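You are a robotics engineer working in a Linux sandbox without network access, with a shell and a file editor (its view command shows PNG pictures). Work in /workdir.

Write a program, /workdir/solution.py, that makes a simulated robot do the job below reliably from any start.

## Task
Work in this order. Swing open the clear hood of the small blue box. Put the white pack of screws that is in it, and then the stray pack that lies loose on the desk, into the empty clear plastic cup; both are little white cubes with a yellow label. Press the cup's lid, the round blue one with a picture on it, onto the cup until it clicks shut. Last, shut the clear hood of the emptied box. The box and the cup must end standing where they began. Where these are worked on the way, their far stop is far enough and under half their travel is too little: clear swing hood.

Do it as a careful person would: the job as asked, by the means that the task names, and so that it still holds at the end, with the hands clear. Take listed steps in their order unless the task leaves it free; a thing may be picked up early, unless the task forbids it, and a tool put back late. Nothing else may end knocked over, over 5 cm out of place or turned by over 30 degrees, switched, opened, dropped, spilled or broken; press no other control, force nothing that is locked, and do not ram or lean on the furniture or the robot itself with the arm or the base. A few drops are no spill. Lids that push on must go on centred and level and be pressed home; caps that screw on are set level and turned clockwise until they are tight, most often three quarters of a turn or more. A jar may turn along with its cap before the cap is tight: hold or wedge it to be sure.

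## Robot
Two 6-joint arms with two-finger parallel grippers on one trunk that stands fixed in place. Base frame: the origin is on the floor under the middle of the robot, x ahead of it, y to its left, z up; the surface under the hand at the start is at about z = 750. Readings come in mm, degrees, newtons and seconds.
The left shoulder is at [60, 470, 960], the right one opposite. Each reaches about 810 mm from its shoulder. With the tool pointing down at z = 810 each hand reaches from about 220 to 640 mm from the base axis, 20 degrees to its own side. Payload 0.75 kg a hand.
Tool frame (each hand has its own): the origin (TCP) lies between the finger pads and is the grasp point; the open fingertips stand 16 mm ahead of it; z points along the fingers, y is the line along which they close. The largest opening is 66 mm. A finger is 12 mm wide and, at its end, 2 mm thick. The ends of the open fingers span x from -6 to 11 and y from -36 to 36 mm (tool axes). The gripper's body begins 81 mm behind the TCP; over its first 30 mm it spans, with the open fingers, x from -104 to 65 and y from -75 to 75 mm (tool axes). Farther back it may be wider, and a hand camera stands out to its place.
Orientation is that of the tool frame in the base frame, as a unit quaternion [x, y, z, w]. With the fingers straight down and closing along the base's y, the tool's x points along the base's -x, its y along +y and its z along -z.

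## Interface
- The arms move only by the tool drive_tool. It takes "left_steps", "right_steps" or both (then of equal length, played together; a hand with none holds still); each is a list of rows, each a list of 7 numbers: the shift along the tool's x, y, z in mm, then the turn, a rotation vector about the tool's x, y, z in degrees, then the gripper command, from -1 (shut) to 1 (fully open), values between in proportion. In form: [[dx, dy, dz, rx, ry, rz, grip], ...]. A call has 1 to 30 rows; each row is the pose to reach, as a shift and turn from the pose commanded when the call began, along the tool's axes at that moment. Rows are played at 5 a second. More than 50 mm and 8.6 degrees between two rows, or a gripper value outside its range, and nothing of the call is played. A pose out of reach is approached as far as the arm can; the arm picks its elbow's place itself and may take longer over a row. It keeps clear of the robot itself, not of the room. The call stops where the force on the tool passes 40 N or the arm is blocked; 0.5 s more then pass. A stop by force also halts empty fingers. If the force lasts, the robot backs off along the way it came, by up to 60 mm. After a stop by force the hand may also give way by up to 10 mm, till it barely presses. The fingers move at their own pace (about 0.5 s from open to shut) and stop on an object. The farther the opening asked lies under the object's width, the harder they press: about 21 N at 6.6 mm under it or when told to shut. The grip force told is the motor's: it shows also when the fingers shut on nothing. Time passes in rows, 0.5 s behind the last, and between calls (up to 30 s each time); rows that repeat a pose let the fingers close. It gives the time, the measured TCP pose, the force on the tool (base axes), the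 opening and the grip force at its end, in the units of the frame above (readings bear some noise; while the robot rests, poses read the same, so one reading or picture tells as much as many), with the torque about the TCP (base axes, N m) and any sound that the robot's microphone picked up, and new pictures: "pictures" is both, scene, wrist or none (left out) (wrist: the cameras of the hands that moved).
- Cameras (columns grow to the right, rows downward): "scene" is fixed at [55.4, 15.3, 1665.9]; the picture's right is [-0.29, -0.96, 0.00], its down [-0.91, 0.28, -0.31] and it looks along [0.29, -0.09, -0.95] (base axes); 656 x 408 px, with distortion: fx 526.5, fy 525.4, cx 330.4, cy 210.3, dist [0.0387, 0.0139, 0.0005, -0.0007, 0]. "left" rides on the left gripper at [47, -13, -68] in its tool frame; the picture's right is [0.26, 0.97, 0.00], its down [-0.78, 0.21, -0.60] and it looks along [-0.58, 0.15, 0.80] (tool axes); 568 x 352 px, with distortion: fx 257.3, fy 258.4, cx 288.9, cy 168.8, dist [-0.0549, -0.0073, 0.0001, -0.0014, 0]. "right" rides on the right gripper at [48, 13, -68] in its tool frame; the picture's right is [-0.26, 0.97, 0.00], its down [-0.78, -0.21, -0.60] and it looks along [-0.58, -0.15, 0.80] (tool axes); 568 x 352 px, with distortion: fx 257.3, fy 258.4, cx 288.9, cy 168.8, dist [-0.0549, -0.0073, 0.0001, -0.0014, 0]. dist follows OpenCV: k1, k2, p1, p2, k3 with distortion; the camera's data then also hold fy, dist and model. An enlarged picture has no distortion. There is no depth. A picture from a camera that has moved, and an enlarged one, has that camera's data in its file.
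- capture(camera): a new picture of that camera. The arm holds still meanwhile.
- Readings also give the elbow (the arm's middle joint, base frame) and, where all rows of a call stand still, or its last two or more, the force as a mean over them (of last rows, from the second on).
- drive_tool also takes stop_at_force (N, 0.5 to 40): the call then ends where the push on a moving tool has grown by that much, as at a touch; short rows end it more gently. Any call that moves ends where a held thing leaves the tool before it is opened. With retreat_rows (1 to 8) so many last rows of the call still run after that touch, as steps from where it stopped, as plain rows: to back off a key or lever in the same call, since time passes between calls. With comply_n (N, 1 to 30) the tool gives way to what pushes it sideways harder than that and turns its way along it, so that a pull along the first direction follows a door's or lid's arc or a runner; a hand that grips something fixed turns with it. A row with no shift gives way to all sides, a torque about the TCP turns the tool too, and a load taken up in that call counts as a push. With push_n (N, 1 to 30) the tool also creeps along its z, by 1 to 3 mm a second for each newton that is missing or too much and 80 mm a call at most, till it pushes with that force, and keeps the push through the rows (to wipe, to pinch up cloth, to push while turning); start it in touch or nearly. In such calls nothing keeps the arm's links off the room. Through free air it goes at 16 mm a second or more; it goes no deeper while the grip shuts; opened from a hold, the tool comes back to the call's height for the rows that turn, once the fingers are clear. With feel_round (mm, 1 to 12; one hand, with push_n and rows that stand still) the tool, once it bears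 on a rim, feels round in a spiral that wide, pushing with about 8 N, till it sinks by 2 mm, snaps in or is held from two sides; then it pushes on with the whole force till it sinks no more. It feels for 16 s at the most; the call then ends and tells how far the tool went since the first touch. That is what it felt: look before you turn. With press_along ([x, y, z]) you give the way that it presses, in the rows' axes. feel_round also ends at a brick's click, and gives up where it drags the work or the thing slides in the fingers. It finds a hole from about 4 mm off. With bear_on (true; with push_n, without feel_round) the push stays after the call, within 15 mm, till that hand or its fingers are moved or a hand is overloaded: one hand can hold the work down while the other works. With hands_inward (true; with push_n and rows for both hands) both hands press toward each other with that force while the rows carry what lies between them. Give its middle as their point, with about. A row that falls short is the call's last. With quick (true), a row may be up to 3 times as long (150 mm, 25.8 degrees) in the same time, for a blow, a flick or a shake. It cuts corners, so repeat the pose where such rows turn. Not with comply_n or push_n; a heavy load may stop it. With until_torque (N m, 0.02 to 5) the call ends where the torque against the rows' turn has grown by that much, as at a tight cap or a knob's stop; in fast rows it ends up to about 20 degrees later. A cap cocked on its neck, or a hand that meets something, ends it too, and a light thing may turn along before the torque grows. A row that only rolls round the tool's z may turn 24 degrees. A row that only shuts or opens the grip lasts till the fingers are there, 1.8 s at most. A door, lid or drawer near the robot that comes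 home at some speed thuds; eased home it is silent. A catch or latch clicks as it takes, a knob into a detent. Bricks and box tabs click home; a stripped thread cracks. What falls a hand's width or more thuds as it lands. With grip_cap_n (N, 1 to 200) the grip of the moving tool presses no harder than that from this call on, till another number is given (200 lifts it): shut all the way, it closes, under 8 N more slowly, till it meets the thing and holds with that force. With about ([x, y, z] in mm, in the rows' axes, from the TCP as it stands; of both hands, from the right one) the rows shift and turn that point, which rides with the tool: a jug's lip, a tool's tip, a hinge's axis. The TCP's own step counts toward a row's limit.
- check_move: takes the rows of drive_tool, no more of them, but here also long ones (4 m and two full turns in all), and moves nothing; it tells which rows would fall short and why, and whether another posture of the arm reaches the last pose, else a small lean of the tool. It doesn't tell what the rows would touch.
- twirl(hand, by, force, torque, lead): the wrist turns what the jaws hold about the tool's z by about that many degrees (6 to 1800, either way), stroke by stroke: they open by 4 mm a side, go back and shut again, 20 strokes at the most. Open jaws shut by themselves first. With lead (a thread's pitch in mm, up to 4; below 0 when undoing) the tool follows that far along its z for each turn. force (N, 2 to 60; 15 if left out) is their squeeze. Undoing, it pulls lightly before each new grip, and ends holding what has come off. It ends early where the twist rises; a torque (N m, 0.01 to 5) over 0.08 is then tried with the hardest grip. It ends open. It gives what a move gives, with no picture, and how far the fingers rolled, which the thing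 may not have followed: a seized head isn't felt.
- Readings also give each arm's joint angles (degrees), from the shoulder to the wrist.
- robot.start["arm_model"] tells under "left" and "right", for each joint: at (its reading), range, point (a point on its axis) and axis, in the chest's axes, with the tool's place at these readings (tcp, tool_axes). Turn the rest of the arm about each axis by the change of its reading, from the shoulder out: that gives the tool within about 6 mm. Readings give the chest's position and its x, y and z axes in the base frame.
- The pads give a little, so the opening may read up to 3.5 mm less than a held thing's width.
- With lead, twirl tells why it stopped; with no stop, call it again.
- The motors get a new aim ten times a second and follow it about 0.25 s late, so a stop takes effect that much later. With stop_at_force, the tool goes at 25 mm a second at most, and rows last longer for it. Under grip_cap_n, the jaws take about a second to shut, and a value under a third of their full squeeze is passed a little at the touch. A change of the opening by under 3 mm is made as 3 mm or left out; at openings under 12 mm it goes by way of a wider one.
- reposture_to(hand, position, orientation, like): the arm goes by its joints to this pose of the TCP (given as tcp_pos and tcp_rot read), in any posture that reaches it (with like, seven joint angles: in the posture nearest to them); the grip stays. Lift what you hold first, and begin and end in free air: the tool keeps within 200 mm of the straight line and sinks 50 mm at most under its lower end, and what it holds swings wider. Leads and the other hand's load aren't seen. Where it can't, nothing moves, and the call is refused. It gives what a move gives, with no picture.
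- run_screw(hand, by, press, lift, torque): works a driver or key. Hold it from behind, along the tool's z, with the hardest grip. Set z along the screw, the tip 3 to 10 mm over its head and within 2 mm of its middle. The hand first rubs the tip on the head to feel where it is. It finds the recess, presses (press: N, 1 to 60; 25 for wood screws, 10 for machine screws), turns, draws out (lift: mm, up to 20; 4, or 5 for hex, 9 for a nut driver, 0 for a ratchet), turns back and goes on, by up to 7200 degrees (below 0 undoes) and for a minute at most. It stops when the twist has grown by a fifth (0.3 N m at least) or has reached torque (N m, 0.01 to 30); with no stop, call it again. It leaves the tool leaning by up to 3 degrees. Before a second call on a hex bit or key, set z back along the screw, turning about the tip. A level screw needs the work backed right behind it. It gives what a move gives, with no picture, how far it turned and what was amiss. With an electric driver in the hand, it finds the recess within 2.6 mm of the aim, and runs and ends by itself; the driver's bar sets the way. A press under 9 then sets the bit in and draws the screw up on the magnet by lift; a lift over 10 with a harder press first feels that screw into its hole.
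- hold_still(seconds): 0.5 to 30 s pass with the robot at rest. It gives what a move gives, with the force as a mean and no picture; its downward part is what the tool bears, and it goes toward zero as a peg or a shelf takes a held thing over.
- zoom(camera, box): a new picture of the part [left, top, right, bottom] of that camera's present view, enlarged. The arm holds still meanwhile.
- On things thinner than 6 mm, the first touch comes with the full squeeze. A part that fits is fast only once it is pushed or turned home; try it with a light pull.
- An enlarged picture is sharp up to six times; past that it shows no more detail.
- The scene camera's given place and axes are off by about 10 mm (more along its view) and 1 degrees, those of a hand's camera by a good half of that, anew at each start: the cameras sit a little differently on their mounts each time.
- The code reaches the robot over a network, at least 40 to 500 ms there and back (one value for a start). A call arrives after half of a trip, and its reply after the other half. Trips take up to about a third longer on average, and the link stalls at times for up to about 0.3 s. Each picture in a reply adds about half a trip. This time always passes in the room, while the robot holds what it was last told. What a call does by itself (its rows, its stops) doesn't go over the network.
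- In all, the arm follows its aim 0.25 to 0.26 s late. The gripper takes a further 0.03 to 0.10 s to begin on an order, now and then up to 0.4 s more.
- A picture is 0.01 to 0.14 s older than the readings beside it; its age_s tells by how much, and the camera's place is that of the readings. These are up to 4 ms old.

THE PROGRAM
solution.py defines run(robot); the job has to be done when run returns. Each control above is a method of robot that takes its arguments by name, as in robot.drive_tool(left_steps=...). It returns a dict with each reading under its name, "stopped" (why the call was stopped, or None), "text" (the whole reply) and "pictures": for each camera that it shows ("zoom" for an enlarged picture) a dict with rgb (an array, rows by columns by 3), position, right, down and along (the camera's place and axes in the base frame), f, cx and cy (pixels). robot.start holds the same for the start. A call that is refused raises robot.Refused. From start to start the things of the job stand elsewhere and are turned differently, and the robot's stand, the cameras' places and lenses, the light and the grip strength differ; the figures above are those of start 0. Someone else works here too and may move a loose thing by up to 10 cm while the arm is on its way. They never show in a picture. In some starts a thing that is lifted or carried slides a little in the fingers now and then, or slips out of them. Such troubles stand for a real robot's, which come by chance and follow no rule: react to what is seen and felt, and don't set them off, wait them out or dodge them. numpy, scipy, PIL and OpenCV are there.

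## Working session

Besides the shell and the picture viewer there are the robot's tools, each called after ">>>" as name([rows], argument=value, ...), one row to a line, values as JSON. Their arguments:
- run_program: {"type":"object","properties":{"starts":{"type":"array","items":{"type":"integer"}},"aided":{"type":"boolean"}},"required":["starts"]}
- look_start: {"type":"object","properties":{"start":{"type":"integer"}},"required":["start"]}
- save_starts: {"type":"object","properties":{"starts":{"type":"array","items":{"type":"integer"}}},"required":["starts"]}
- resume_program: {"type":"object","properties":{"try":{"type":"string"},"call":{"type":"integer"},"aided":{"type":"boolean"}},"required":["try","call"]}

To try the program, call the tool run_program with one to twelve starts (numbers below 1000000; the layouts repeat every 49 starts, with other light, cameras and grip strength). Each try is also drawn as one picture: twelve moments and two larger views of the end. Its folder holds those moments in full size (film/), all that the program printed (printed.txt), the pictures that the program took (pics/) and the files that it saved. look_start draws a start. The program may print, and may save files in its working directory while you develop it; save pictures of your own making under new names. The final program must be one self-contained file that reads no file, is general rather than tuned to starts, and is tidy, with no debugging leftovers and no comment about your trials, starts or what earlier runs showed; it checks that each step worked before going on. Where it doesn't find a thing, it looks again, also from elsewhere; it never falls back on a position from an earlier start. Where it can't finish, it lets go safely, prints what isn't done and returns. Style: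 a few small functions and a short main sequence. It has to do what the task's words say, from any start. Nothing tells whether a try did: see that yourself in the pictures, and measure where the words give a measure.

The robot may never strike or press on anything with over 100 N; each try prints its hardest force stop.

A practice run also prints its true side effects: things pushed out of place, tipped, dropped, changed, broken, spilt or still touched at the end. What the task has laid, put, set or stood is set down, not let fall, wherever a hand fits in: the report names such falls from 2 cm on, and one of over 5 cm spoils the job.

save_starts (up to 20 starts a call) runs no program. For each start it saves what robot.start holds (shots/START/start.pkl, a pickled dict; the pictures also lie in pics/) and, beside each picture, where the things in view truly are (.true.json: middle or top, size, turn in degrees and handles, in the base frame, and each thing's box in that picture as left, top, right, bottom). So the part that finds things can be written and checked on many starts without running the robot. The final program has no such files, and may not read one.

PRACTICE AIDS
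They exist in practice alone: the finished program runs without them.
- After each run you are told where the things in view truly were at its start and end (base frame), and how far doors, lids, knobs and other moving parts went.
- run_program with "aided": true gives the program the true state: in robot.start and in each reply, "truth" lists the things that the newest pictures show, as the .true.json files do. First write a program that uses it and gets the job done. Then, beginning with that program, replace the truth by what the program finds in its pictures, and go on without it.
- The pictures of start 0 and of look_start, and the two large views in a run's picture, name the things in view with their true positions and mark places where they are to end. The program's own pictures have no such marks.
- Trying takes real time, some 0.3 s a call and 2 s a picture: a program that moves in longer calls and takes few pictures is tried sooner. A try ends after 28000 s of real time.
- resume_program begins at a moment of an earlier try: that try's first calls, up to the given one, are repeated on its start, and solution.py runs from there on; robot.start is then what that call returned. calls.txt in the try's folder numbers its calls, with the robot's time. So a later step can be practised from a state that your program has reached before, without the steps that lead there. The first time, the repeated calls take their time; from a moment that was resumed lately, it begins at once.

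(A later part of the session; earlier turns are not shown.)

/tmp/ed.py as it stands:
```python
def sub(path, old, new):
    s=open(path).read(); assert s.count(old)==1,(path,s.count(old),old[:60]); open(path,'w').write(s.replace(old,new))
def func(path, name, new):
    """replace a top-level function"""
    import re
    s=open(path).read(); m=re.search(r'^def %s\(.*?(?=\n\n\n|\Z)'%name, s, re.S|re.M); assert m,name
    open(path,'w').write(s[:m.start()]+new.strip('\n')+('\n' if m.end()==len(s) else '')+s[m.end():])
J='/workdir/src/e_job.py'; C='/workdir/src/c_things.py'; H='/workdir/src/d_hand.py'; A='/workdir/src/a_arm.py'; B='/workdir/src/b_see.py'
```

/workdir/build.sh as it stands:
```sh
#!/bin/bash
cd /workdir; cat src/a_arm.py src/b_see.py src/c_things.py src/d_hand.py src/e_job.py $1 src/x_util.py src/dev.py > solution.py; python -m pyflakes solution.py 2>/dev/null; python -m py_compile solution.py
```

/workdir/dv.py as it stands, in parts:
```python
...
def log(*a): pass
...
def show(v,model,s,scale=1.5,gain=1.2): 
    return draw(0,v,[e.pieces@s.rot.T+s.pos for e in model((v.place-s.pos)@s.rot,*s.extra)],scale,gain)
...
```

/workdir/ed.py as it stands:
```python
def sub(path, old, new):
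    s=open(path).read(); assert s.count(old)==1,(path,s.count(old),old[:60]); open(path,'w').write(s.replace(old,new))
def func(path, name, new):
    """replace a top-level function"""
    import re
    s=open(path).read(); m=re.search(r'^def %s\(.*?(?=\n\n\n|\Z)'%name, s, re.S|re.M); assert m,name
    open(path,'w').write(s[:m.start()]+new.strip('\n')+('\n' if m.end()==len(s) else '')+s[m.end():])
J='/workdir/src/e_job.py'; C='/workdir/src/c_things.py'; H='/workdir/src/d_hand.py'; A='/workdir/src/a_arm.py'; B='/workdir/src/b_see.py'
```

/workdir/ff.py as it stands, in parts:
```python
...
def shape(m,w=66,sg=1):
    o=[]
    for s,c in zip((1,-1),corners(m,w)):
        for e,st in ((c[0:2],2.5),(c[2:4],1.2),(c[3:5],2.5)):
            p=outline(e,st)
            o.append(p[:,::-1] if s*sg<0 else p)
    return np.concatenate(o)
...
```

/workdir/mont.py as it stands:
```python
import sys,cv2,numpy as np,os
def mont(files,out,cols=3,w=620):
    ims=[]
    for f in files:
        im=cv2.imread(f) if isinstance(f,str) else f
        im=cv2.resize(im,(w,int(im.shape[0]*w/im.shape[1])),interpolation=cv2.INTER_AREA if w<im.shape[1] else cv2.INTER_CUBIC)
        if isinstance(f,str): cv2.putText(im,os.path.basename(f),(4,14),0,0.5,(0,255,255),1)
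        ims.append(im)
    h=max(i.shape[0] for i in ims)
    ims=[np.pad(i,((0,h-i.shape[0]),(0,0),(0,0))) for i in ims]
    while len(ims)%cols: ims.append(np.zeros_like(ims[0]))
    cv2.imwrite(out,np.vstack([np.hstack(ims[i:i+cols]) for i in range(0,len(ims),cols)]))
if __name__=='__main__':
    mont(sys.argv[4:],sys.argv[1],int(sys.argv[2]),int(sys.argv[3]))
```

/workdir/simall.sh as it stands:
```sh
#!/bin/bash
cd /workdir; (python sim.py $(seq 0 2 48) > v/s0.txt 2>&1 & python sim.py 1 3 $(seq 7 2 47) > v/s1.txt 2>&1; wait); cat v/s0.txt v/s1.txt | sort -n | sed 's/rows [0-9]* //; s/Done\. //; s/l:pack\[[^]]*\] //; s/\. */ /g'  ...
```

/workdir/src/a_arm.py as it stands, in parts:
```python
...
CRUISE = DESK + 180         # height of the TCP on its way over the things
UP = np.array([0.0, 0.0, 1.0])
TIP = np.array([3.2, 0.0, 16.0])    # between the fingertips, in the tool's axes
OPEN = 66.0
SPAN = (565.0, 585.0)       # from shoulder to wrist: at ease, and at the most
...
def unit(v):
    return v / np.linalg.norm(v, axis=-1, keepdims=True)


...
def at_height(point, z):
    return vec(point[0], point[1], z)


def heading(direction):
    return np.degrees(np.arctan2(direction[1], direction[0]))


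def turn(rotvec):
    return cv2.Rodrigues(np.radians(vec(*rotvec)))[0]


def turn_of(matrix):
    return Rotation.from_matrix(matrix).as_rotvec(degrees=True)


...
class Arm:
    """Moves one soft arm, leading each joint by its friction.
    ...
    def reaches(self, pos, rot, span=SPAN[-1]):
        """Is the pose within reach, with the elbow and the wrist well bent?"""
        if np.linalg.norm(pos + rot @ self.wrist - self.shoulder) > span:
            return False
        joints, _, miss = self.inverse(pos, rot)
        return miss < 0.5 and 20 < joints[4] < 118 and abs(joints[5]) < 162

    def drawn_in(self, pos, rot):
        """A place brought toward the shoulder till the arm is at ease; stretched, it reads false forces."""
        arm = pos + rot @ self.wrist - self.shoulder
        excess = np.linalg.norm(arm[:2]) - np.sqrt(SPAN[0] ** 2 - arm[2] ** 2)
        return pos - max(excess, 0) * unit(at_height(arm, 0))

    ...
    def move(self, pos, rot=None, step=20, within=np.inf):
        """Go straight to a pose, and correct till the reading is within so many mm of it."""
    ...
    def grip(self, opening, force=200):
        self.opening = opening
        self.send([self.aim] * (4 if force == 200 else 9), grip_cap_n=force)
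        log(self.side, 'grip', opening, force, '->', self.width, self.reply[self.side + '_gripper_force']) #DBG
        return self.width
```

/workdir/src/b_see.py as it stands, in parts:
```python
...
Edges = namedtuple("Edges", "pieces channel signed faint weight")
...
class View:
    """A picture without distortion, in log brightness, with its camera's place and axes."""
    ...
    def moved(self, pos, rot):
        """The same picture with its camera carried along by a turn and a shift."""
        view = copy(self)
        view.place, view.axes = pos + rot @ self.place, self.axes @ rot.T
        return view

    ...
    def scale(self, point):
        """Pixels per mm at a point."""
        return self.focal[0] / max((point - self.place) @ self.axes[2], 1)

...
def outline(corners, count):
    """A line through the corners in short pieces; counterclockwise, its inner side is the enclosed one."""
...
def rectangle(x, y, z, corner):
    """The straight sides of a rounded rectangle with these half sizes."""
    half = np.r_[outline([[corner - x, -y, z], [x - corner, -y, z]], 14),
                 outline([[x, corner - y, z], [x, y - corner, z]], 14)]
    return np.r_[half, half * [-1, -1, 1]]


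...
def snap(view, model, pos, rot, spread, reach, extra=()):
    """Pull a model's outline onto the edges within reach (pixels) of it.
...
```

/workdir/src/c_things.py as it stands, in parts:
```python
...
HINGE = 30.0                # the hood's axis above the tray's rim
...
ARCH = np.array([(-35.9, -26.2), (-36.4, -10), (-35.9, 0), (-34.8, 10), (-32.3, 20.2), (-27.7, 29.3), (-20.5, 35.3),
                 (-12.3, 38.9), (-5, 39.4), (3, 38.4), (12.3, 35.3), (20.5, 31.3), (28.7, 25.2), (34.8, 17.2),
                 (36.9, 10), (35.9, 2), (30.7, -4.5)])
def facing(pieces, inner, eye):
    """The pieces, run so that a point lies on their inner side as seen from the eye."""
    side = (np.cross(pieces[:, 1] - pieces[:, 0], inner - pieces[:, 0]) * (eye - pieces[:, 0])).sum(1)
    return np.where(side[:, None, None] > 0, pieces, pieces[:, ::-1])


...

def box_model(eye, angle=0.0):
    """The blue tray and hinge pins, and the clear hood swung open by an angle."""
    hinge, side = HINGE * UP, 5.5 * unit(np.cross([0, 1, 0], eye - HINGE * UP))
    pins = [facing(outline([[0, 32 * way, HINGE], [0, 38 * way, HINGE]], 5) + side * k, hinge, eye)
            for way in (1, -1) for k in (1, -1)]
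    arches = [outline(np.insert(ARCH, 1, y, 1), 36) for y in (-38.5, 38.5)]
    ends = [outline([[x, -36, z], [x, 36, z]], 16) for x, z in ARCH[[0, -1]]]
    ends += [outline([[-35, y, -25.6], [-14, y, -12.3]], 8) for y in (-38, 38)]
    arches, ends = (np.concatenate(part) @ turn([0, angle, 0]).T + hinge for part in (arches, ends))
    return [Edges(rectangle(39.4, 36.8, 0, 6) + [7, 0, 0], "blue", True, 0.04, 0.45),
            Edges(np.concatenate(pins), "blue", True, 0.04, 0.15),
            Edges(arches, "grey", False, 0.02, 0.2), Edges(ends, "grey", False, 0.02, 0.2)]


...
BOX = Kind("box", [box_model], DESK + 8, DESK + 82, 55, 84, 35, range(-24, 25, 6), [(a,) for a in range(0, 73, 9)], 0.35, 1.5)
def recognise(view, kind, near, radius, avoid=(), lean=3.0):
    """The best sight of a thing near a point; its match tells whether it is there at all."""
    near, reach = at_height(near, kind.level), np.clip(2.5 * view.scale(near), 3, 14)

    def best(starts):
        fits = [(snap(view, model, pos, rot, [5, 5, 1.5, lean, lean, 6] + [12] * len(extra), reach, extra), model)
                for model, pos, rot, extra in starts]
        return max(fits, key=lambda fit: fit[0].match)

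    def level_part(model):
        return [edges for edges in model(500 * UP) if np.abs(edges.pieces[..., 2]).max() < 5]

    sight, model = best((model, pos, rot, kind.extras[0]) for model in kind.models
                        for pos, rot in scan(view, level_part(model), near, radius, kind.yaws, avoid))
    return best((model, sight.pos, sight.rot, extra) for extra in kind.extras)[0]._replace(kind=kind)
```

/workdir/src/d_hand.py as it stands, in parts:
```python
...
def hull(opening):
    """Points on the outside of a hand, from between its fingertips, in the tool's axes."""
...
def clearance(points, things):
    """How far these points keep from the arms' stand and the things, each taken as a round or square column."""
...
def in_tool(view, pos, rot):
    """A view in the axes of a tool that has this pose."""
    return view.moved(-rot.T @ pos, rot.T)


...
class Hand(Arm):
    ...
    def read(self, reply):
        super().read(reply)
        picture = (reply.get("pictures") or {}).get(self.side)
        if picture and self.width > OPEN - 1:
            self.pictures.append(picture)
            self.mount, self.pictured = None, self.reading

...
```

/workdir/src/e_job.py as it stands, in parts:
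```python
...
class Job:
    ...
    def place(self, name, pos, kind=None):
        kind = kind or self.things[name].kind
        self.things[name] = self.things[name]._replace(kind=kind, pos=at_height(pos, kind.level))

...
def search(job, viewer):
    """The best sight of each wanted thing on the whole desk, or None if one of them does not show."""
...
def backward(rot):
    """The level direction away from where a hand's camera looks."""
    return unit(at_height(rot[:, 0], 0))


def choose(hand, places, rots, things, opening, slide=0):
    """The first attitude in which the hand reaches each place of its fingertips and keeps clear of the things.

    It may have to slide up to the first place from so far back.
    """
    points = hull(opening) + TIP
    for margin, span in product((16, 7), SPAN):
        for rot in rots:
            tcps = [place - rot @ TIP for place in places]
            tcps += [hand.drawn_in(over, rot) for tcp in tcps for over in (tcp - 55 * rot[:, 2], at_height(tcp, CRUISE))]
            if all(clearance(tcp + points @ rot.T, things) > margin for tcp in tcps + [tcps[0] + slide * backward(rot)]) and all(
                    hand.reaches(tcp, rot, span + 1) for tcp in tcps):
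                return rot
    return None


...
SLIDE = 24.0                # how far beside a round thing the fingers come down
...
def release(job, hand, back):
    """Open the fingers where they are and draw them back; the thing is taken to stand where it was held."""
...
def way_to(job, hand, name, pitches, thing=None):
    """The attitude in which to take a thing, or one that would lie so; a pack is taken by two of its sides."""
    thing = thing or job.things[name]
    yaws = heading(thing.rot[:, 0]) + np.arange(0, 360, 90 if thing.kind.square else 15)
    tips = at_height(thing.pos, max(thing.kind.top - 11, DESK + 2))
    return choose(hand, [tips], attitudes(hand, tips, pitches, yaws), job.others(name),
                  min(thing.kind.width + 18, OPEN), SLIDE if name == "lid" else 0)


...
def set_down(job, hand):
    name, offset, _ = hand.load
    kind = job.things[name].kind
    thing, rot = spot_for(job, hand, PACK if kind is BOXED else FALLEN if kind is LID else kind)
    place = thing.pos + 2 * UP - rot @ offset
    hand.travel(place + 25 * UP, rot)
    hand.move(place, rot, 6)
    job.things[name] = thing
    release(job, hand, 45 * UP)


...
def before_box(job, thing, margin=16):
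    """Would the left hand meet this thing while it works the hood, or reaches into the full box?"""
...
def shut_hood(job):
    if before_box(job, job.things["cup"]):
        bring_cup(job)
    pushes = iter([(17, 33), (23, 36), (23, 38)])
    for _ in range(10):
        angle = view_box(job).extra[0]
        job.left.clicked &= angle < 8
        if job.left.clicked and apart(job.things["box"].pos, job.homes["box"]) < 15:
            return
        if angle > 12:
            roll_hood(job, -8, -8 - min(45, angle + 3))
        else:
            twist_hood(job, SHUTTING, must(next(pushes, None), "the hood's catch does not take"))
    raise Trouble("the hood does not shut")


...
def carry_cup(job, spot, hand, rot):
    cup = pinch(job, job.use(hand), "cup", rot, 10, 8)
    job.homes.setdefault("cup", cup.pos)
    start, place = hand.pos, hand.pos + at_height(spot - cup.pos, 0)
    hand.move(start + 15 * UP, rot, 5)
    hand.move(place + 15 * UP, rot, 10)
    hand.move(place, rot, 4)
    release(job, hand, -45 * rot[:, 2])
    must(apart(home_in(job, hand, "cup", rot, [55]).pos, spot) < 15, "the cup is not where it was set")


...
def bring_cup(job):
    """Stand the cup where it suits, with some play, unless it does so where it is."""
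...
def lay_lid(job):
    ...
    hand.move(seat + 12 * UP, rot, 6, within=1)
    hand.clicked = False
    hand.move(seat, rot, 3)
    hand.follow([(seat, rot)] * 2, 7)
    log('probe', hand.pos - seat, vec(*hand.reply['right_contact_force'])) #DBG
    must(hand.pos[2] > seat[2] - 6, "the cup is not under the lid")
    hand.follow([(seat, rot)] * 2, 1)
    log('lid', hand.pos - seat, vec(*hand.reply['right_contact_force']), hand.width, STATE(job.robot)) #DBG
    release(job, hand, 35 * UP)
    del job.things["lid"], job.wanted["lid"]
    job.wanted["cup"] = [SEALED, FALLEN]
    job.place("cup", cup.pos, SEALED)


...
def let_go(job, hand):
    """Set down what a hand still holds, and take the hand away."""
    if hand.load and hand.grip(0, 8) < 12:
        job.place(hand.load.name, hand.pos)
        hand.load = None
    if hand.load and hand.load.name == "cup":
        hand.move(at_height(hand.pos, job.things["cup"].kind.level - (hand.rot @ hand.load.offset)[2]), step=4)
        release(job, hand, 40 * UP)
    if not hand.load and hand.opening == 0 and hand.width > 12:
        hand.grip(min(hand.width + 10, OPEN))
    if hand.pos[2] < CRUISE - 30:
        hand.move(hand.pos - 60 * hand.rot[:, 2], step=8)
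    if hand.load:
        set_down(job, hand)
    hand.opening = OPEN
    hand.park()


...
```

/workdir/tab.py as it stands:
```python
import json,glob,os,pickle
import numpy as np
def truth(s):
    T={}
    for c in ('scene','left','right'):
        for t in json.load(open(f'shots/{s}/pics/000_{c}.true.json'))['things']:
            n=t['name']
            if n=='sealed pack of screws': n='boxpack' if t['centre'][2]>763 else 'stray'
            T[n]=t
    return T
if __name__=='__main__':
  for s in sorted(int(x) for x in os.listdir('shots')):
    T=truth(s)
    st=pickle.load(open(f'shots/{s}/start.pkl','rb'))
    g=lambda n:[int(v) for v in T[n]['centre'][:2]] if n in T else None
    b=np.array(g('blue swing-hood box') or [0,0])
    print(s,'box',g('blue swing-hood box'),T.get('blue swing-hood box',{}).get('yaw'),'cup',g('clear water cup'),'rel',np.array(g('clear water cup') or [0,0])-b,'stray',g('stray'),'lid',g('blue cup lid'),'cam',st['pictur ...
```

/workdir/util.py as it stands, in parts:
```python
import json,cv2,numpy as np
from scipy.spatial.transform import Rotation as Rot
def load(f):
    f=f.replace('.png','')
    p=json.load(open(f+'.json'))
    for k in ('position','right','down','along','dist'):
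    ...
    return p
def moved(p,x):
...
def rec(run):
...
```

View /workdir/v/a.png

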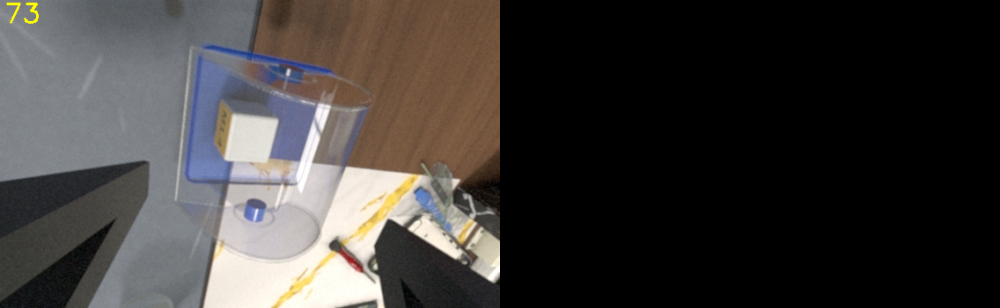

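```bash
cd /workdir && cat > mkset.py <<'E'
"""collect recorded hand views of a kind: python mkset.py box out.pkl runs..."""
import sys,re,glob,pickle
from dv import *
exec(open('/workdir/src/d_hand.py').read())
kind,out=sys.argv[1:3]; S=[]
num=lambda s: np.array([float(x) for x in s.split()])
for d in sorted(sum((glob.glob(f'/workdir/runs/{p}*') for p in sys.argv[3:]),[])):
    name=d.split('/')[-1]; R=rec(name); L=open(d+'/log.txt').read().split('\n')
    class Rb: start=R[0][2]
    arms={c:Arm(Rb,c) for c in ('left','right')}; M={}; side=None
    for j,l in enumerate(L):
        m=re.match(r'\[(\d+)\] (\w+) mount \d+ \[([^\]]*)\]',l)
        if m: M[m[2]]=num(m[3])
        m=re.match(r'\[(\d+)\] (\w+) sight ([a-z ]+) \[([^\]]*)\].* (\S+)$',l)
        if m:
            i,side=int(m[1]),m[2]
            if m[3]==kind:
                r=R[i][2]; a=arms[side]; a.read(r)
                v=in_tool(in_tool(View(r['pictures']['zoom']),*a.reading),M[side],np.eye(3)).moved(a.pos,a.rot)
                pic=dict(r['pictures']['zoom']); pic['position']=v.place; pic['right'],pic['down'],pic['along']=v.axes
                S.append(dict(run=name,i=i,pic=pic,near=num(m[4]),match=float(m[5]),truth=r.get('truth')))
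        m=re.search(r'-> .* off \[([^\]]*)\]',l)
        if m: arms[side].offsets=num(m[1])
pickle.dump(S,open(out,'wb')); print(len(S))
E
python mkset.py box v/box.pkl 023 024 025 026 030 031
cat > tb.py <<'E'
from dv import *
import pickle,sys
from multiprocessing import Pool
S=pickle.load(open('v/box.pkl','rb'))
exec(open(sys.argv[1]).read()) if len(sys.argv)>1 else None
def f(s):
    h=[t for t in s['truth'] if t['name']=='clear swing hood']
    if not h or h[0]['pivot'][2]>790: return None
    v=View(s['pic']); t=time.process_time(); x=recognise(v,BOX,s['near']+[7,-5,0],30)
    return s['run'],s['i'],h[0]['now'],round(x.extra[0],1),round(x.match,2),round(x.pos[2]-758,1),turn_of(x.rot).round(1),time.process_time()-t
with Pool(2) as p: O=[o for o in p.map(f,S) if o]
e=np.array([o[3]-o[2] for o in O]); print(len(O),'mean',e.mean().round(2),'sd',e.std().round(2),'t',np.mean([o[-1] for o in O]).round(2),'match',np.percentile([o[4] for o in O],[0,5,50]))
for o in O:
    if abs(o[3]-o[2])>3.5 or o[4]<.45: print(*o[:-1])
E
OMP_NUM_THREADS=1 python tb.py
```

```text
539
529 mean -0.06 sd 2.47 t 0.89 match [0.15 0.54 0.63]
023_start0 19 -0.0 -4.0 0.65 -0.9 [-1.9  4.2  2. ]
023_start0 87 24.4 6.0 0.63 1.8 [ 0.4  0.3 -0.6]
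023_start0 330 -0.0 3.6 0.51 -0.5 [ 0.4  0.6 -0.5]
024_start14 169 7.0 0.4 0.66 0.7 [0.1 0.  0.7]
024_start14 186 7.0 0.4 0.66 0.9 [0.2 0.1 0.7]
024_start18 151 -0.0 -4.7 0.63 -2.0 [ 0.3  3.  -1. ]
024_start45 84 40.3 49.2 0.51 1.4 [ 0.  -1.5  0. ]
024_start45 161 6.1 2.2 0.61 1.8 [0.2 0.  0.1]
024_start8 86 22.8 5.1 0.62 2.8 [ 0.  -0.4 -1.6]
025_start14 80 13.6 10.0 0.64 -0.3 [-0.1  3.4  1.2]
025_start14 87 5.7 1.2 0.67 1.2 [0.  0.2 1.4]
025_start14 97 6.4 -0.8 0.66 0.4 [0.3 0.1 1.7]
026_start14 227 5.6 0.7 0.64 1.4 [0.3 0.4 5.8]
026_start38 276 32.2 9.7 0.52 -3.2 [ 1.1 -1.  -1.3]
026_start38 283 6.7 0.5 0.63 2.1 [ 0.5 -0.4 -1.3]
026_start46 273 13.7 7.6 0.62 -0.8 [ 0.4  4.6 -2.1]
026_start46 338 7.6 3.2 0.65 -0.0 [ 0.4  3.9 -3. ]
026_start46 347 7.6 3.7 0.64 0.6 [ 0.1  3.7 -1.7]
026_start46 349 7.6 1.3 0.63 0.8 [ 0.2  1.1 -1.5]
026_start46 385 10.8 4.1 0.64 0.8 [ 0.2  0.3 -0.8]
026_start46 419 8.2 1.0 0.62 1.5 [-0.1  1.4 -0.6]
026_start46 428 8.2 0.8 0.62 1.4 [-0.1  1.4 -0.3]
026_start46 568 5.9 1.4 0.64 0.8 [0.2 0.5 0.3]
026_start46 582 10.5 3.8 0.67 0.6 [0.3 0.5 1.8]
026_start46 599 10.5 3.3 0.67 2.1 [-0.1  0.6  1.8]
030_start14 52 26.8 16.2 0.15 -0.3 [0.6 1.8 4.5]
031_start1 85 59.4 54.0 0.57 0.7 [0.2 0.5 2.8]
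031_start15 73 15.4 2.5 0.56 2.7 [ 1.4 -1.6 -1.3]
031_start27 97 72.0 68.0 0.61 0.5 [-0.1  3.9 -1.6]
```

```bash
cd /workdir && cat > tb2.py <<'E'
from dv import *
import pickle,sys
S=pickle.load(open('v/box.pkl','rb'))
ims=[]
for run,i in [('023_start0',87),('024_start8',86),('026_start38',276),('026_start46',599)]:
    s=[s for s in S if s['run']==run and s['i']==i][0]; v=View(s['pic'])
    h=[t for t in s['truth'] if t['name']=='clear swing hood'][0]['now']
    x=recognise(v,BOX,s['near']+[7,-5,0],30)
    reach=np.clip(2.5*v.scale(x.pos),3,14)
    b=snap(v,lambda e:box_model(e)[:2],at_height(x.pos,758),turn([0,0,heading(x.rot[:,0])]),[5,5,1.5,3,3,6],reach)
    print(run,h,b.pos.round(1),turn_of(b.rot).round(1),round(b.match,2),[(a,round(y.extra[0]),round(y.match,2)) for a in range(0,45,6) for y in [snap(v,box_model,b.pos,b.rot,[5,5,1.5,3,3,6,12],reach,(a,))]])
    ims.append(show(v,box_model,b._replace(extra=[h]),1.2))
cv2.imwrite('v/a.png',np.vstack([np.hstack([cv2.resize(i,(680,420)) for i in ims[k:k+2]]) for k in (0,2)]))
E
python tb2.py
```

```text
023_start0 24.4 [418.7  77.1 758.9] [ 0.3 -0.1 -0.4] 0.42 [(0, 6, np.float64(0.63)), (6, 6, np.float64(0.63)), (12, 6, np.float64(0.63)), (18, 17, np.float64(0.62)), (24, 17, np.float64(0.62)), (30, 26, np.float64(0.61)), (36, 38, np.float64(0.59)), (42, 38, np.float64(0.59))]
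024_start8 22.8 [516.  119.1 760.2] [ 0.1 -0.4 -1.6] 0.42 [(0, 5, np.float64(0.62)), (6, 5, np.float64(0.62)), (12, 15, np.float64(0.6)), (18, 15, np.float64(0.6)), (24, 15, np.float64(0.6)), (30, 25, np.float64(0.61)), (36, 32, np.float64(0.58)), (42, 34, np.float64(0.57))]
026_start38 32.2 [519.3 116.  758.6] [-0.2 -1.  -1.4] 0.27 [(0, -7, np.float64(0.39)), (6, 9, np.float64(0.37)), (12, 10, np.float64(0.38)), (18, 17, np.float64(0.4)), (24, 34, np.float64(0.47)), (30, 34, np.float64(0.47)), (36, 34, np.float64(0.47)), (42, 34, np.float64(0.47))]
026_start46 10.5 [404.7 114.9 759.5] [-0.4  0.4  1.8] 0.43 [(0, 3, np.float64(0.67)), (6, 3, np.float64(0.67)), (12, 11, np.float64(0.66)), (18, 12, np.float64(0.66)), (24, 12, np.float64(0.66)), (30, 34, np.float64(0.56)), (36, 35, np.float64(0.56)), (42, 40, np.float64(0.55))]
```

View /workdir/v/a.png

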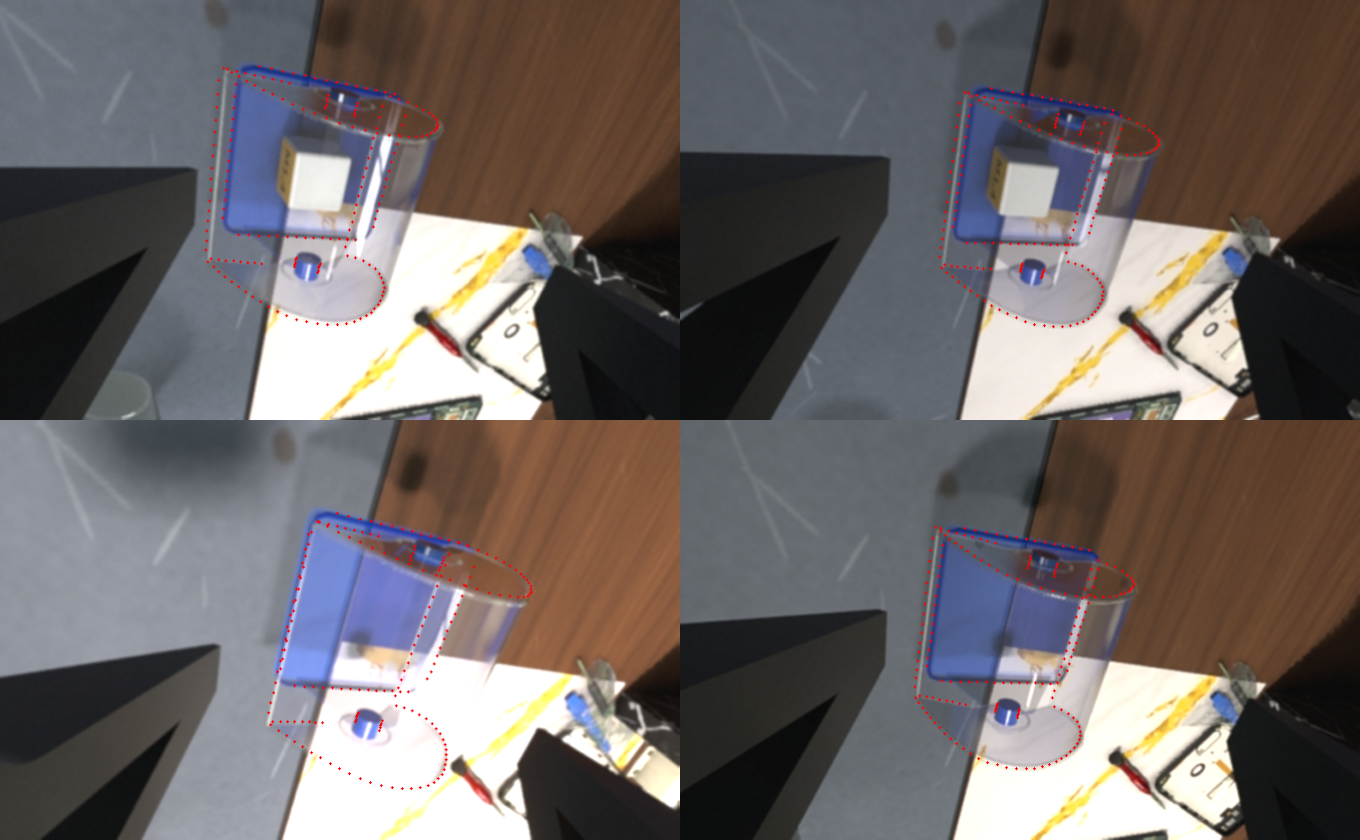

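```bash
cd /workdir && cat > tb3.py <<'E'
from dv import *
import pickle,sys
from multiprocessing import Pool
S=pickle.load(open('v/box.pkl','rb'))
def ang(s):
    h=[t for t in s['truth'] if t['name']=='clear swing hood']
    return h[0]['now'] if h and h[0]['pivot'][2]<790 else None
S=[s for s in S if ang(s) is not None and s['match']>.3]
S=[s for s in S if 1<ang(s)<50]+[s for s in S if not 1<ang(s)<50][::7]
def variant(wa,wl,wb,ws,strut=((-35,-25.6),(-14,-12.3)),faint=.02):
    def model(eye, angle=0.0):
        E=box_model(eye,angle)[:2]
        hinge=HINGE*UP; T=lambda part: np.concatenate(part)@turn([0,angle,0]).T+hinge
        arches=[outline(np.insert(ARCH,1,y,1),36) for y in (-38.5,38.5)]
        lip,back=([outline([[x,-36,z],[x,36,z]],16)] for x,z in ARCH[[0,-1]])
        st=[outline(np.insert(strut,1,y,1),12) for y in (-38,38)]
        return E+[Edges(T(p),'grey',False,faint,w) for p,w in ((arches,wa),(lip,wl),(back,wb),(st,ws)) if w]
    return model
V=eval(sys.argv[1])
def f(a):
    k,j=a; s=S[j]; x=recognise(View(s['pic']),BOX._replace(models=[variant(*V[k])]),s['near']+[7,-5,0],30); return x.extra[0]-ang(s),x.match
for k in range(len(V)):
    with Pool(2) as p: O=np.array(p.map(f,[(k,j) for j in range(len(S))]))
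    e=O[:,0]; print(V[k],len(e),'med',np.median(e).round(1),'>4:',(abs(e)>4).sum(),'>8:',(abs(e)>8).sum(),'max',abs(e).max().round(),'match',np.percentile(O[:,1],[0,50]).round(2),flush=True)
E
OMP_NUM_THREADS=1 python tb3.py "[(.2,.067,.067,.067),(.2,.03,.03,.14),(.2,0,0,.2),(.3,0.03,0,.07)]"; python - <<'E'
import sys; sys.path.insert(0,'/workdir')
from dv import *
import pickle
S=pickle.load(open('v/box.pkl','rb'))
s=[s for s in S if s['run']=='023_start0' and s['i']==87][0]
im=s['pic']['rgb'][...,::-1]; h,w=im.shape[:2]
cv2.imwrite('v/a.png',cv2.resize(im[int(h*.1):int(h*.82),int(w*.27):int(w*.7)],None,fx=3.5,fy=3.5,interpolation=cv2.INTER_CUBIC))
E
```

```text
(0.2, 0.067, 0.067, 0.067) 211 med -0.1 >4: 15 >8: 4 max 18.0 match [0.48 0.63]
(0.2, 0.03, 0.03, 0.14) 211 med 1.1 >4: 2 >8: 1 max 25.0 match [0.45 0.63]
(0.2, 0, 0, 0.2) 211 med 1.8 >4: 4 >8: 0 max 5.0 match [0.43 0.63]
(0.3, 0.03, 0, 0.07) 211 med 0.5 >4: 23 >8: 3 max 35.0 match [0.48 0.63]
```

View /workdir/v/a.png

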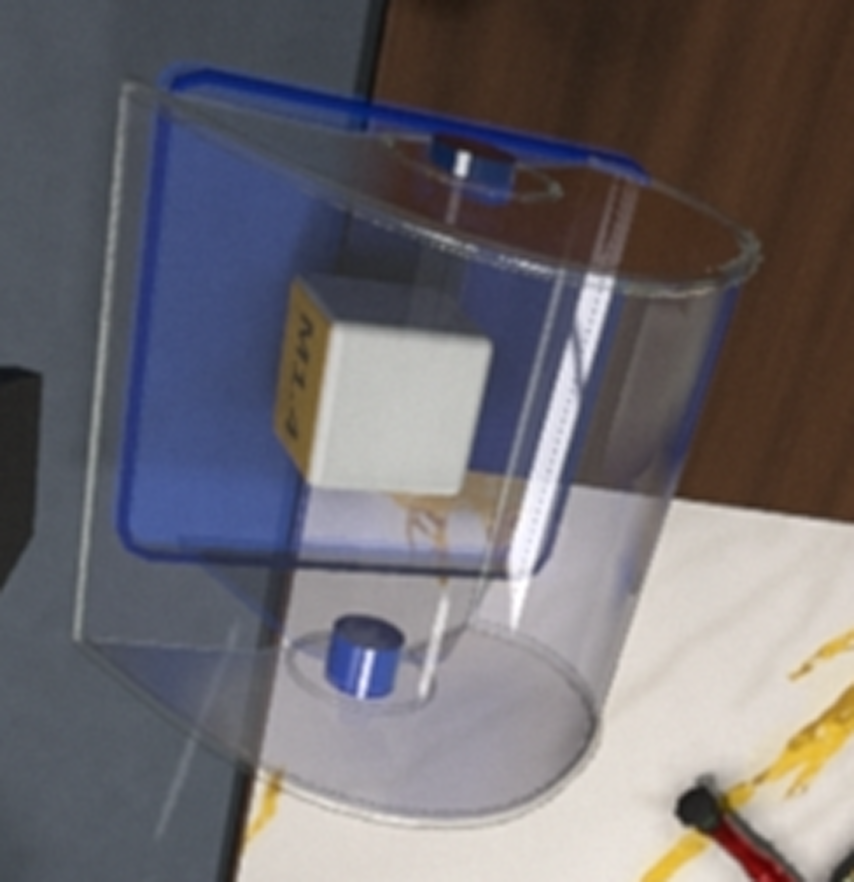

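```bash
cd /workdir && OMP_NUM_THREADS=1 python tb3.py "[(.2,0,0,.2,((-35.8,-24.4),(-14.4,-11.8))),(.2,0.03,0,.2,((-35.8,-24.4),(-14.4,-11.8))),(.2,0,0,.2,((-35.8,-24.4),(-14.4,-11.0))),(.2,0.02,0.02,.2,((-35.8,-24.4),(-14.4,-11.8)))]"
```

```text
(0.2, 0, 0, 0.2, ((-35.8, -24.4), (-14.4, -11.8))) 211 med -0.1 >4: 4 >8: 1 max 28.0 match [0.43 0.64]
(0.2, 0.03, 0, 0.2, ((-35.8, -24.4), (-14.4, -11.8))) 211 med -0.2 >4: 2 >8: 1 max 27.0 match [0.44 0.65]
(0.2, 0, 0, 0.2, ((-35.8, -24.4), (-14.4, -11.0))) 211 med -0.6 >4: 4 >8: 1 max 27.0 match [0.43 0.64]
(0.2, 0.02, 0.02, 0.2, ((-35.8, -24.4), (-14.4, -11.8))) 211 med 0.0 >4: 2 >8: 1 max 27.0 match [0.45 0.66]
```

```bash
cd /workdir && python - <<'E'
exec(open('/workdir/ed.py').read())
func(C,'box_model','''def box_model(eye, angle=0.0):
    """The blue tray and hinge pins, and the clear hood swung open by an angle."""
    hinge, side = HINGE * UP, 5.5 * unit(np.cross([0, 1, 0], eye - HINGE * UP))
    pins = [facing(outline([[0, 32 * way, HINGE], [0, 38 * way, HINGE]], 5) + side * k, hinge, eye)
            for way in (1, -1) for k in (1, -1)]
    arch = [outline(np.insert(ARCH, 1, y, 1), 36) for y in (-38.5, 38.5)]
    arch += [outline([[x, -36, z], [x, 36, z]], 8) for x, z in ARCH[[0, -1]]]
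    cheeks = [outline([[-35.8, y, -24.4], [-14.4, y, -11.8]], 12) for y in (-38, 38)]
    arch, cheeks = (np.concatenate(part) @ turn([0, angle, 0]).T + hinge for part in (arch, cheeks))
    return [Edges(rectangle(39.4, 36.8, 0, 6) + [7, 0, 0], "blue", True, 0.04, 0.45),
            Edges(np.concatenate(pins), "blue", True, 0.04, 0.15),
            Edges(arch, "grey", False, 0.02, 0.22), Edges(cheeks, "grey", False, 0.02, 0.18)]''')
sub(C,'''    sight, model = best((model, pos, rot, kind.extras[0]) for model in kind.models
''','''    sight, model = best((model, pos, rot, extra) for model in kind.models for extra in kind.extras[::4]
''')
E
OMP_NUM_THREADS=1 python tb.py
```

```text
529 mean 0.26 sd 2.05 t 1.31 match [0.14 0.52 0.63]
023_start0 278 72.0 71.9 0.42 -0.8 [0.6 0.4 0.9]
023_start0 280 72.0 71.5 0.42 -0.9 [0.8 0.5 0.7]
023_start0 289 29.5 27.3 0.43 -1.1 [0.2 4.2 0.7]
023_start26 19 -0.0 6.4 0.52 4.4 [ 2.1 -0.6 -4.1]
023_start38 403 72.0 68.4 0.57 -1.1 [0.9 2.8 1.3]
024_start45 84 40.3 68.3 0.46 1.6 [ 0.3 -1.3  0.2]
026_start26 19 -0.0 4.8 0.52 4.6 [ 2.  -0.4 -4.1]
026_start26 223 32.7 48.2 0.54 1.6 [ 0.1  3.5 -1.1]
026_start38 134 72.0 67.8 0.57 -0.8 [1.1 3.2 0.3]
030_start11 19 -0.0 2.0 0.43 -2.4 [1.7 3.6 0.9]
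030_start14 52 26.8 32.5 0.14 0.1 [1.1 3.1 7.4]
031_start22 119 72.0 62.5 0.5 0.2 [-1.2 -0.4  2.7]
031_start27 97 72.0 67.0 0.65 -0.5 [ 0.1  3.5 -1. ]
031_start27 215 72.0 66.9 0.54 -0.3 [ 0.4  3.5 -0.5]
```

```bash
cd /workdir && sed -i 's/^S=\[s for s in S if 1<ang(s)<50\].*/hard={("031_start22",119),("031_start27",97),("031_start27",215),("026_start38",134),("023_start38",403),("023_start26",19),("030_start11",19)}\nS=[s for k,s in enumerate(S) if 5<ang(s)<50 or k%8==0 or (s["run"],s["i"]) in hard]/; s/strut=((-35,-25.6),(-14,-12.3))/strut=((-35.8,-24.4),(-14.4,-11.8))/' tb3.py && OMP_NUM_THREADS=1 python tb3.py "[(.2,0.05,0.03,.16),(.2,0.07,0.05,.2),(.2,0.08,0,.16),(.25,0.06,0.06,.16)]"
```

```text
(0.2, 0.05, 0.03, 0.16) 212 med -0.3 >4: 3 >8: 1 max 25.0 match [0.45 0.65]
(0.2, 0.07, 0.05, 0.2) 212 med -0.2 >4: 3 >8: 0 max 8.0 match [0.49 0.7 ]
Still running in the background as job /tmp/bash_jobs.1000/df163f9b5467 (pid 6546).
```

```bash
cd /workdir && python - <<'E'
exec(open('/workdir/ed.py').read())
func(J,'release','''def release(job, hand):
    """Open the fingers and lift them, off a round thing sideways first; it is taken to stand where it was held."""
    name, offset, _ = hand.load
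    job.place(name, hand.pos + hand.rot @ offset)
    hand.load = None
    hand.grip(min(hand.width + 16, OPEN))
    if not job.things[name].kind.square:
        hand.move(hand.pos + SLIDE * backward(hand.rot), step=5)
    hand.move(hand.pos + 40 * UP, step=8)
    hand.opening = OPEN''')
sub(J,'release(job, hand, 45 * UP)','release(job, hand)')
sub(J,'release(job, hand, -45 * rot[:, 2])','release(job, hand)')
sub(J,'release(job, hand, 35 * UP)','release(job, hand)')
sub(J,'release(job, hand, 40 * UP)','release(job, hand)')
func(J,'choose','''def choose(hand, places, rots, things, opening, slide=0):
    """The first attitude in which the hand reaches each place of its fingertips and keeps clear of the things.

    It may have to slide up to the places from so far back.
    """
    points = hull(opening) + TIP
    for margin, span in product((16, 7), SPAN):
        for rot in rots:
            tcps = [place - rot @ TIP for place in places]
            aside = [tcp + slide * backward(rot) for tcp in tcps]
            tcps += [hand.drawn_in(over, rot) for tcp in tcps for over in (tcp - 55 * rot[:, 2], at_height(tcp, CRUISE))]
            if all(clearance(tcp + points @ rot.T, things) > margin for tcp in tcps + aside) and all(
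                    hand.reaches(tcp, rot, span + 1) for tcp in tcps):
                return rot
    return None''')
sub(J,'SLIDE if name == "lid" else 0)','0 if thing.kind.square else SLIDE)')
E
sleep 420; cat /tmp/bash_jobs.1000/df163f9b5467/stdout
```

```text
(0.2, 0.05, 0.03, 0.16) 212 med -0.3 >4: 3 >8: 1 max 25.0 match [0.45 0.65]
(0.2, 0.07, 0.05, 0.2) 212 med -0.2 >4: 3 >8: 0 max 8.0 match [0.49 0.7 ]
(0.2, 0.08, 0, 0.16) 212 med -1.5 >4: 31 >8: 2 max 35.0 match [0.42 0.66]
(0.25, 0.06, 0.06, 0.16) 212 med -0.1 >4: 5 >8: 1 max 18.0 match [0.5  0.71]
```

```bash
cd /workdir && python - <<'E'
exec(open('/workdir/ed.py').read())
func(C,'box_model','''def box_model(eye, angle=0.0):
    """The blue tray and hinge pins, and the clear hood swung open by an angle."""
    hinge, side = HINGE * UP, 5.5 * unit(np.cross([0, 1, 0], eye - HINGE * UP))
    pins = [facing(outline([[0, 32 * way, HINGE], [0, 38 * way, HINGE]], 5) + side * k, hinge, eye)
            for way in (1, -1) for k in (1, -1)]
    arches = [outline(np.insert(ARCH, 1, y, 1), 36) for y in (-38.5, 38.5)]
    ends = [outline([[x, -36, z], [x, 36, z]], count) for (x, z), count in zip(ARCH[[0, -1]], (18, 13))]
    cheeks = [outline([[-35.8, y, -24.4], [-14.4, y, -11.8]], 12) for y in (-38, 38)]
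    hood = [Edges(np.concatenate(part) @ turn([0, angle, 0]).T + hinge, "grey", False, 0.02, weight)
            for part, weight in ((arches, 0.18), (ends, 0.11), (cheeks, 0.18))]
    return [Edges(rectangle(39.4, 36.8, 0, 6) + [7, 0, 0], "blue", True, 0.04, 0.4),
            Edges(np.concatenate(pins), "blue", True, 0.04, 0.13), *hood]''')
E
./build.sh; OMP_NUM_THREADS=1 python tb.py
```

```text
529 mean 0.28 sd 2.3 t 1.5 match [0.12 0.51 0.62]
023_start0 278 72.0 72.1 0.43 -1.0 [0.6 0.5 1. ]
023_start0 280 72.0 71.7 0.44 -0.9 [0.8 0.5 0.7]
023_start0 289 29.5 27.3 0.42 -1.1 [0.2 4.1 0.8]
023_start26 19 -0.0 7.0 0.5 3.9 [ 2.2 -0.5 -4.2]
024_start45 84 40.3 47.8 0.47 0.5 [-1.  -1.3 -0.3]
026_start14 88 72.0 62.6 0.48 0.3 [-0.6 -0.8  5.6]
026_start26 19 -0.0 5.5 0.5 4.0 [ 2.1 -0.4 -4.2]
026_start26 223 32.7 37.0 0.51 0.1 [ 0.4  2.7 -0.6]
030_start11 19 -0.0 -0.5 0.44 -2.8 [2.7 3.5 1.5]
030_start14 52 26.8 66.9 0.12 -0.0 [-0.6  3.4  7.2]
030_start14 276 34.8 40.6 0.59 0.9 [-0.4 -0.1 25.5]
031_start27 97 72.0 67.2 0.61 -0.6 [ 0.1  3.5 -0.9]
```

```bash
cd /workdir && ./simall.sh | grep -vE "^[0-9]+ \|( [lr]:cup\[[^]]*\])* *$" | cut -c1-170 | head -60
```

```text
0 cup181r20 cup113r0late cup107l0late | 
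1 cup57r0 cup57r0late | 
2 cup60r10 r:stray[-150 -380 ] cup60r10late | jump -18 hi/home_in/travel
3 | elbow 38 shut_cup/lay/lay_lid
10 cup46r0 cup46r0back | 
11 cup110r0 cup109r0late | elbow 42 put/put_in_cup/take_pack
14 | jump -20 vb/view_box/travel
15 cup97r0 cup97r0late | 
20 cup51r10 cup51r10late | 
21 | jump -20 vb/view_box/travel
22 cup102r10 cup102r10late | elbow 38 put/put_in_cup/take_pack
24 cup102r30 cup102r30back | 
26 cup143l0 cup143l0late | elbow 39 return_cup/cc/carry_cup
27 cup215r20 cup215r20late | 
29 r:stray[-130 -400 ] cup27r10back cup27r10late | 
30 | jump -20 vb/view_box/travel
31 cup163l10 cup163l10late | 
33 cup57l0 cup57l0late | elbow 38 return_cup/cc/carry_cup; cup -0 put/put_in_cup/take_pack
36 cup68r0 r:stray[-170 -340 ] cup68r0late | elbow 37 cc/carry_cup/release
37 r:stray[-150 -280 ] | 
38 cup188l10 cup200r0 r:stray[-130 -240 ] cup200r0late cup187l20late | elbow 41 bring_cup/cc/carry_cup
39 cup74l0 cup74l0late | 
40 cup22r0 cup21r0late | 
41 cup113l0 cup113l0late | lid 7 put/put_in_cup/take_pack
44 cup115r20 cup115r20late | 
46 cup39r0 l:stray[ -50 -200 ] cup38r0late | elbow 41 put_in_cup/move_pack/take_pack
48 cup135r0 cup135r0late | 
```

```bash
cd /workdir && python - <<'E'
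exec(open('/workdir/ed.py').read())
sub(J,'''    if before_box(job, job.things["cup"]):
        bring_cup(job)
    pushes''','''    if before_box(job, job.things["cup"], 10):
        bring_cup(job)
    pushes''')
E
./build.sh; cat sim.py
```

```text
"""Kinematic dry run of the whole job with true positions: reach, wrist singularity, clearances."""
import sys,pickle,time,traceback
from tab import truth
def log(*a): pass
def TRUTH(*a): return ''
def STATE(*a): return []
def LOOK(*a): pass
for f in ('a_arm','b_see','c_things','d_hand','e_job'): exec(open(f'/workdir/src/{f}.py').read())
np.set_printoptions(precision=0,suppress=True)
FRICTION={1:np.zeros(6),-1:np.zeros(6)}; STIFFNESS=1e9
class Rb:
    class Refused(Exception): pass
    def __init__(s,n):
        s.start=pickle.load(open(f'shots/{n}/start.pkl','rb')); s.r={k:v for k,v in s.start.items() if k.startswith(('left_','right_'))}
        s.arms={a:Arm(s,a) for a in ('left','right')}; s.notes={}; s.rows=0; s.heard=''
    def note(s,k,v):
        fr=[f.name for f in traceback.extract_stack() if f.name not in ('note','drive_tool','send','follow','move','<module>','run','attempt','<lambda>','one','wrap')]
        if v<s.notes.get(k,(1e9,))[0]: s.notes[k]=(v,'/'.join(fr[-3:]))
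    def drive_tool(s,left_steps=None,right_steps=None,**k):
        side='left' if left_steps else 'right'; rows=np.array(left_steps or right_steps); a=s.arms[side]; p0,r0=a.pos,a.rot; pp,rr=p0,r0
        hand=getattr(s.job,side); text=s.heard; s.heard=''
        for row in rows:
            p,r=p0+r0@row[:3],r0@turn(row[3:6]); s.rows+=1
            if np.linalg.norm(p-pp)>50 or np.linalg.norm(turn_of(r@rr.T))>8.6: raise s.Refused('step')
            pp,rr=p,r; q,_,miss=a.inverse(p,r,a.joints); s.note('jump',-np.abs(q-a.joints).max()); a.joints=q
            if miss>1: text+='out of reach'
            s.note('wrist',q[4]); s.note('elbow',q[2])
            w=33*(row[6]+1); pts=p+(hull(max(w,s.r[side+'_width']))+TIP)@r.T
            s.note('mount',clearance(pts,[])); s.note('desk',pts[:,2].min()-DESK)
            for n,t in s.W.items():
                if n=='bottle':
                    d=np.maximum(apart(pts,t.pos)-np.interp(pts[:,2],(980,1050),(43,17)),pts[:,2]-1068).min(); s.note(n,d)
                elif not(hand.load and hand.load.name==n) and not(n==s.focus or {n,s.focus}<={'box','pack'} or {n,s.focus}=={'lid','stand'}): s.note(n,clearance(pts,[t]))
        a.locate()
        w=33*(rows[-1][6]+1)
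        if w==0 and 'grip_cap_n' in k: w=s.job.things[s.focus].kind.width-1
        elif w==0 and hand.load: w=s.r[side+'_width']
        s.r.update({side+'_tcp_pos':a.pos,side+'_tcp_rot':Rotation.from_matrix(a.rot).as_quat(),side+'_joint angles':np.insert(a.joints,2,0),side+'_width':w,side+'_contact_force':[0,0,0]})
        if hand.load and hand.load.name in s.W: s.W[hand.load.name]=s.W[hand.load.name]._replace(pos=a.pos+a.rot@hand.load.offset)
        return {**s.r,'stopped':None,'text':text}
def S(k,p,yaw=0,e=()): return Sight(k,at_height(p,k.level),turn([0,0,yaw]),vec(*e),1)
def one(n,mod=None):
    rb=Rb(n); T=truth(n); b=T['clear swing hood']['pivot'] if 'clear swing hood' in T else [522,75,0]
    W=rb.W={'box':S(BOX,b,0,[0]),'lid':S(LID,[b[0]+7-49,b[1]-325]),'cup':S(CUP,T['clear water cup']['centre']),'stray':S(PACK,T['stray']['centre'],(T['stray']['yaw']+45)%90-45),'bottle':S(CUP,[b[0]+66,b[1]+204]),'pack':S(BOXED,[b[0]-5,b[1]])}
    if mod: mod(W)
    rb.focus=None; G=globals(); O={k:G[k] for k in ('Job','survey','twist_hood','roll_hood','press_lid','snap','release','put_in_cup','lay_lid','carry_cup','set_down','home_in','view_box','print') if k in G}; out=[]
    class J(Job):
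        def __init__(s,r): super().__init__(r); rb.job=s
        def see(s,hand,name,radius=20):
            rb.focus=name; t=W[name]; t=t._replace(kind=s.things[name].kind,pos=at_height(t.pos,s.things[name].kind.level)); hand.seen[t.kind.name]=np.c_[np.zeros((5,6)),np.r_[t.pos,0,0]]
            v=hand.camera.moved(hand.pos,hand.rot); px=v.pixel(t.pos); rb.note('inview',min(px.min(),(v.size-px).min())/v.scale(t.pos)-t.kind.radius)
            s.things[name]=t; return t
    def survey(job,v):
        job.things.update({k:W[k] for k in job.wanted}); view_box(job); job.see(overlook(job,W['cup'].pos),'cup')
    def tw(job,a,p):
        O['twist_hood'](job,a,p); W['box']=W['box']._replace(extra=vec(max(0,W['box'].extra[0]+a[0]-a[-1]))); job.left.clicked=a is SHUTTING
    def ro(job,a,b): O['roll_hood'](job,a,b); W['box']=W['box']._replace(extra=vec(np.clip(W['box'].extra[0]+b-a,3,72)))
    def pr(job): O['press_lid'](job); job.right.clicked=True
    def sn(view,model,pos,rot,*a): return Sight(None,pos,rot,(),1)
    def put(job,name): O['put_in_cup'](job,name); del W[name]
    def lay(job): W['stand']=W['lid']._replace(kind=STAND); O['lay_lid'](job); del W['lid']
    def cc(job,sp,h,r):
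        p=W["cup"].pos; O["carry_cup"](job,sp,h,r); out.append("cup%d%s%.0f%s"%(apart(p,W["cup"].pos),h.side[0],abs(np.degrees(np.arcsin(r[2,0]))),"late" if job.left.clicked else "" if "lid" in W else "back"))
    def sd(job,hand):
        name=hand.load.name; O['set_down'](job,hand); W[name]=job.things[name]; out.append('%s:%s%s'%(hand.side[0],name,(W[name].pos-W['box'].pos)[:2]))
    def hi(job,hand,name,*a): rb.focus=name; return O['home_in'](job,hand,name,*a)
    def vb(job): rb.focus='box'; return O['view_box'](job)
    G.update(Job=J,survey=survey,twist_hood=tw,roll_hood=ro,press_lid=pr,snap=sn,put_in_cup=put,lay_lid=lay,carry_cup=cc,set_down=sd,home_in=hi,view_box=vb,print=lambda *a:out.append(' '.join(map(str,a))))
    Hand.look=lambda *a:None; G['shows_in_cup']=lambda *a:True; G['recognise']=lambda v,k,p,*a:S(k,p)
    try: run(rb)
    finally: G.update(O); del G['print']
    lim={'jump':-15,'wrist':12,'elbow':42,'desk':1,'mount':4,'inview':-15,'bottle':25,'cup':3}
    return '%s %s rows %d | %s'%(n,' '.join(dict.fromkeys(out)),rb.rows,'; '.join('%s %.0f %s'%(k,*v) for k,v in rb.notes.items() if v[0]<lim.get(k,8)))
if __name__=='__main__':
    for n in [int(a) for a in sys.argv[1:]] or [s for s in range(49) if s!=5]: print(one(n),flush=True)
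```

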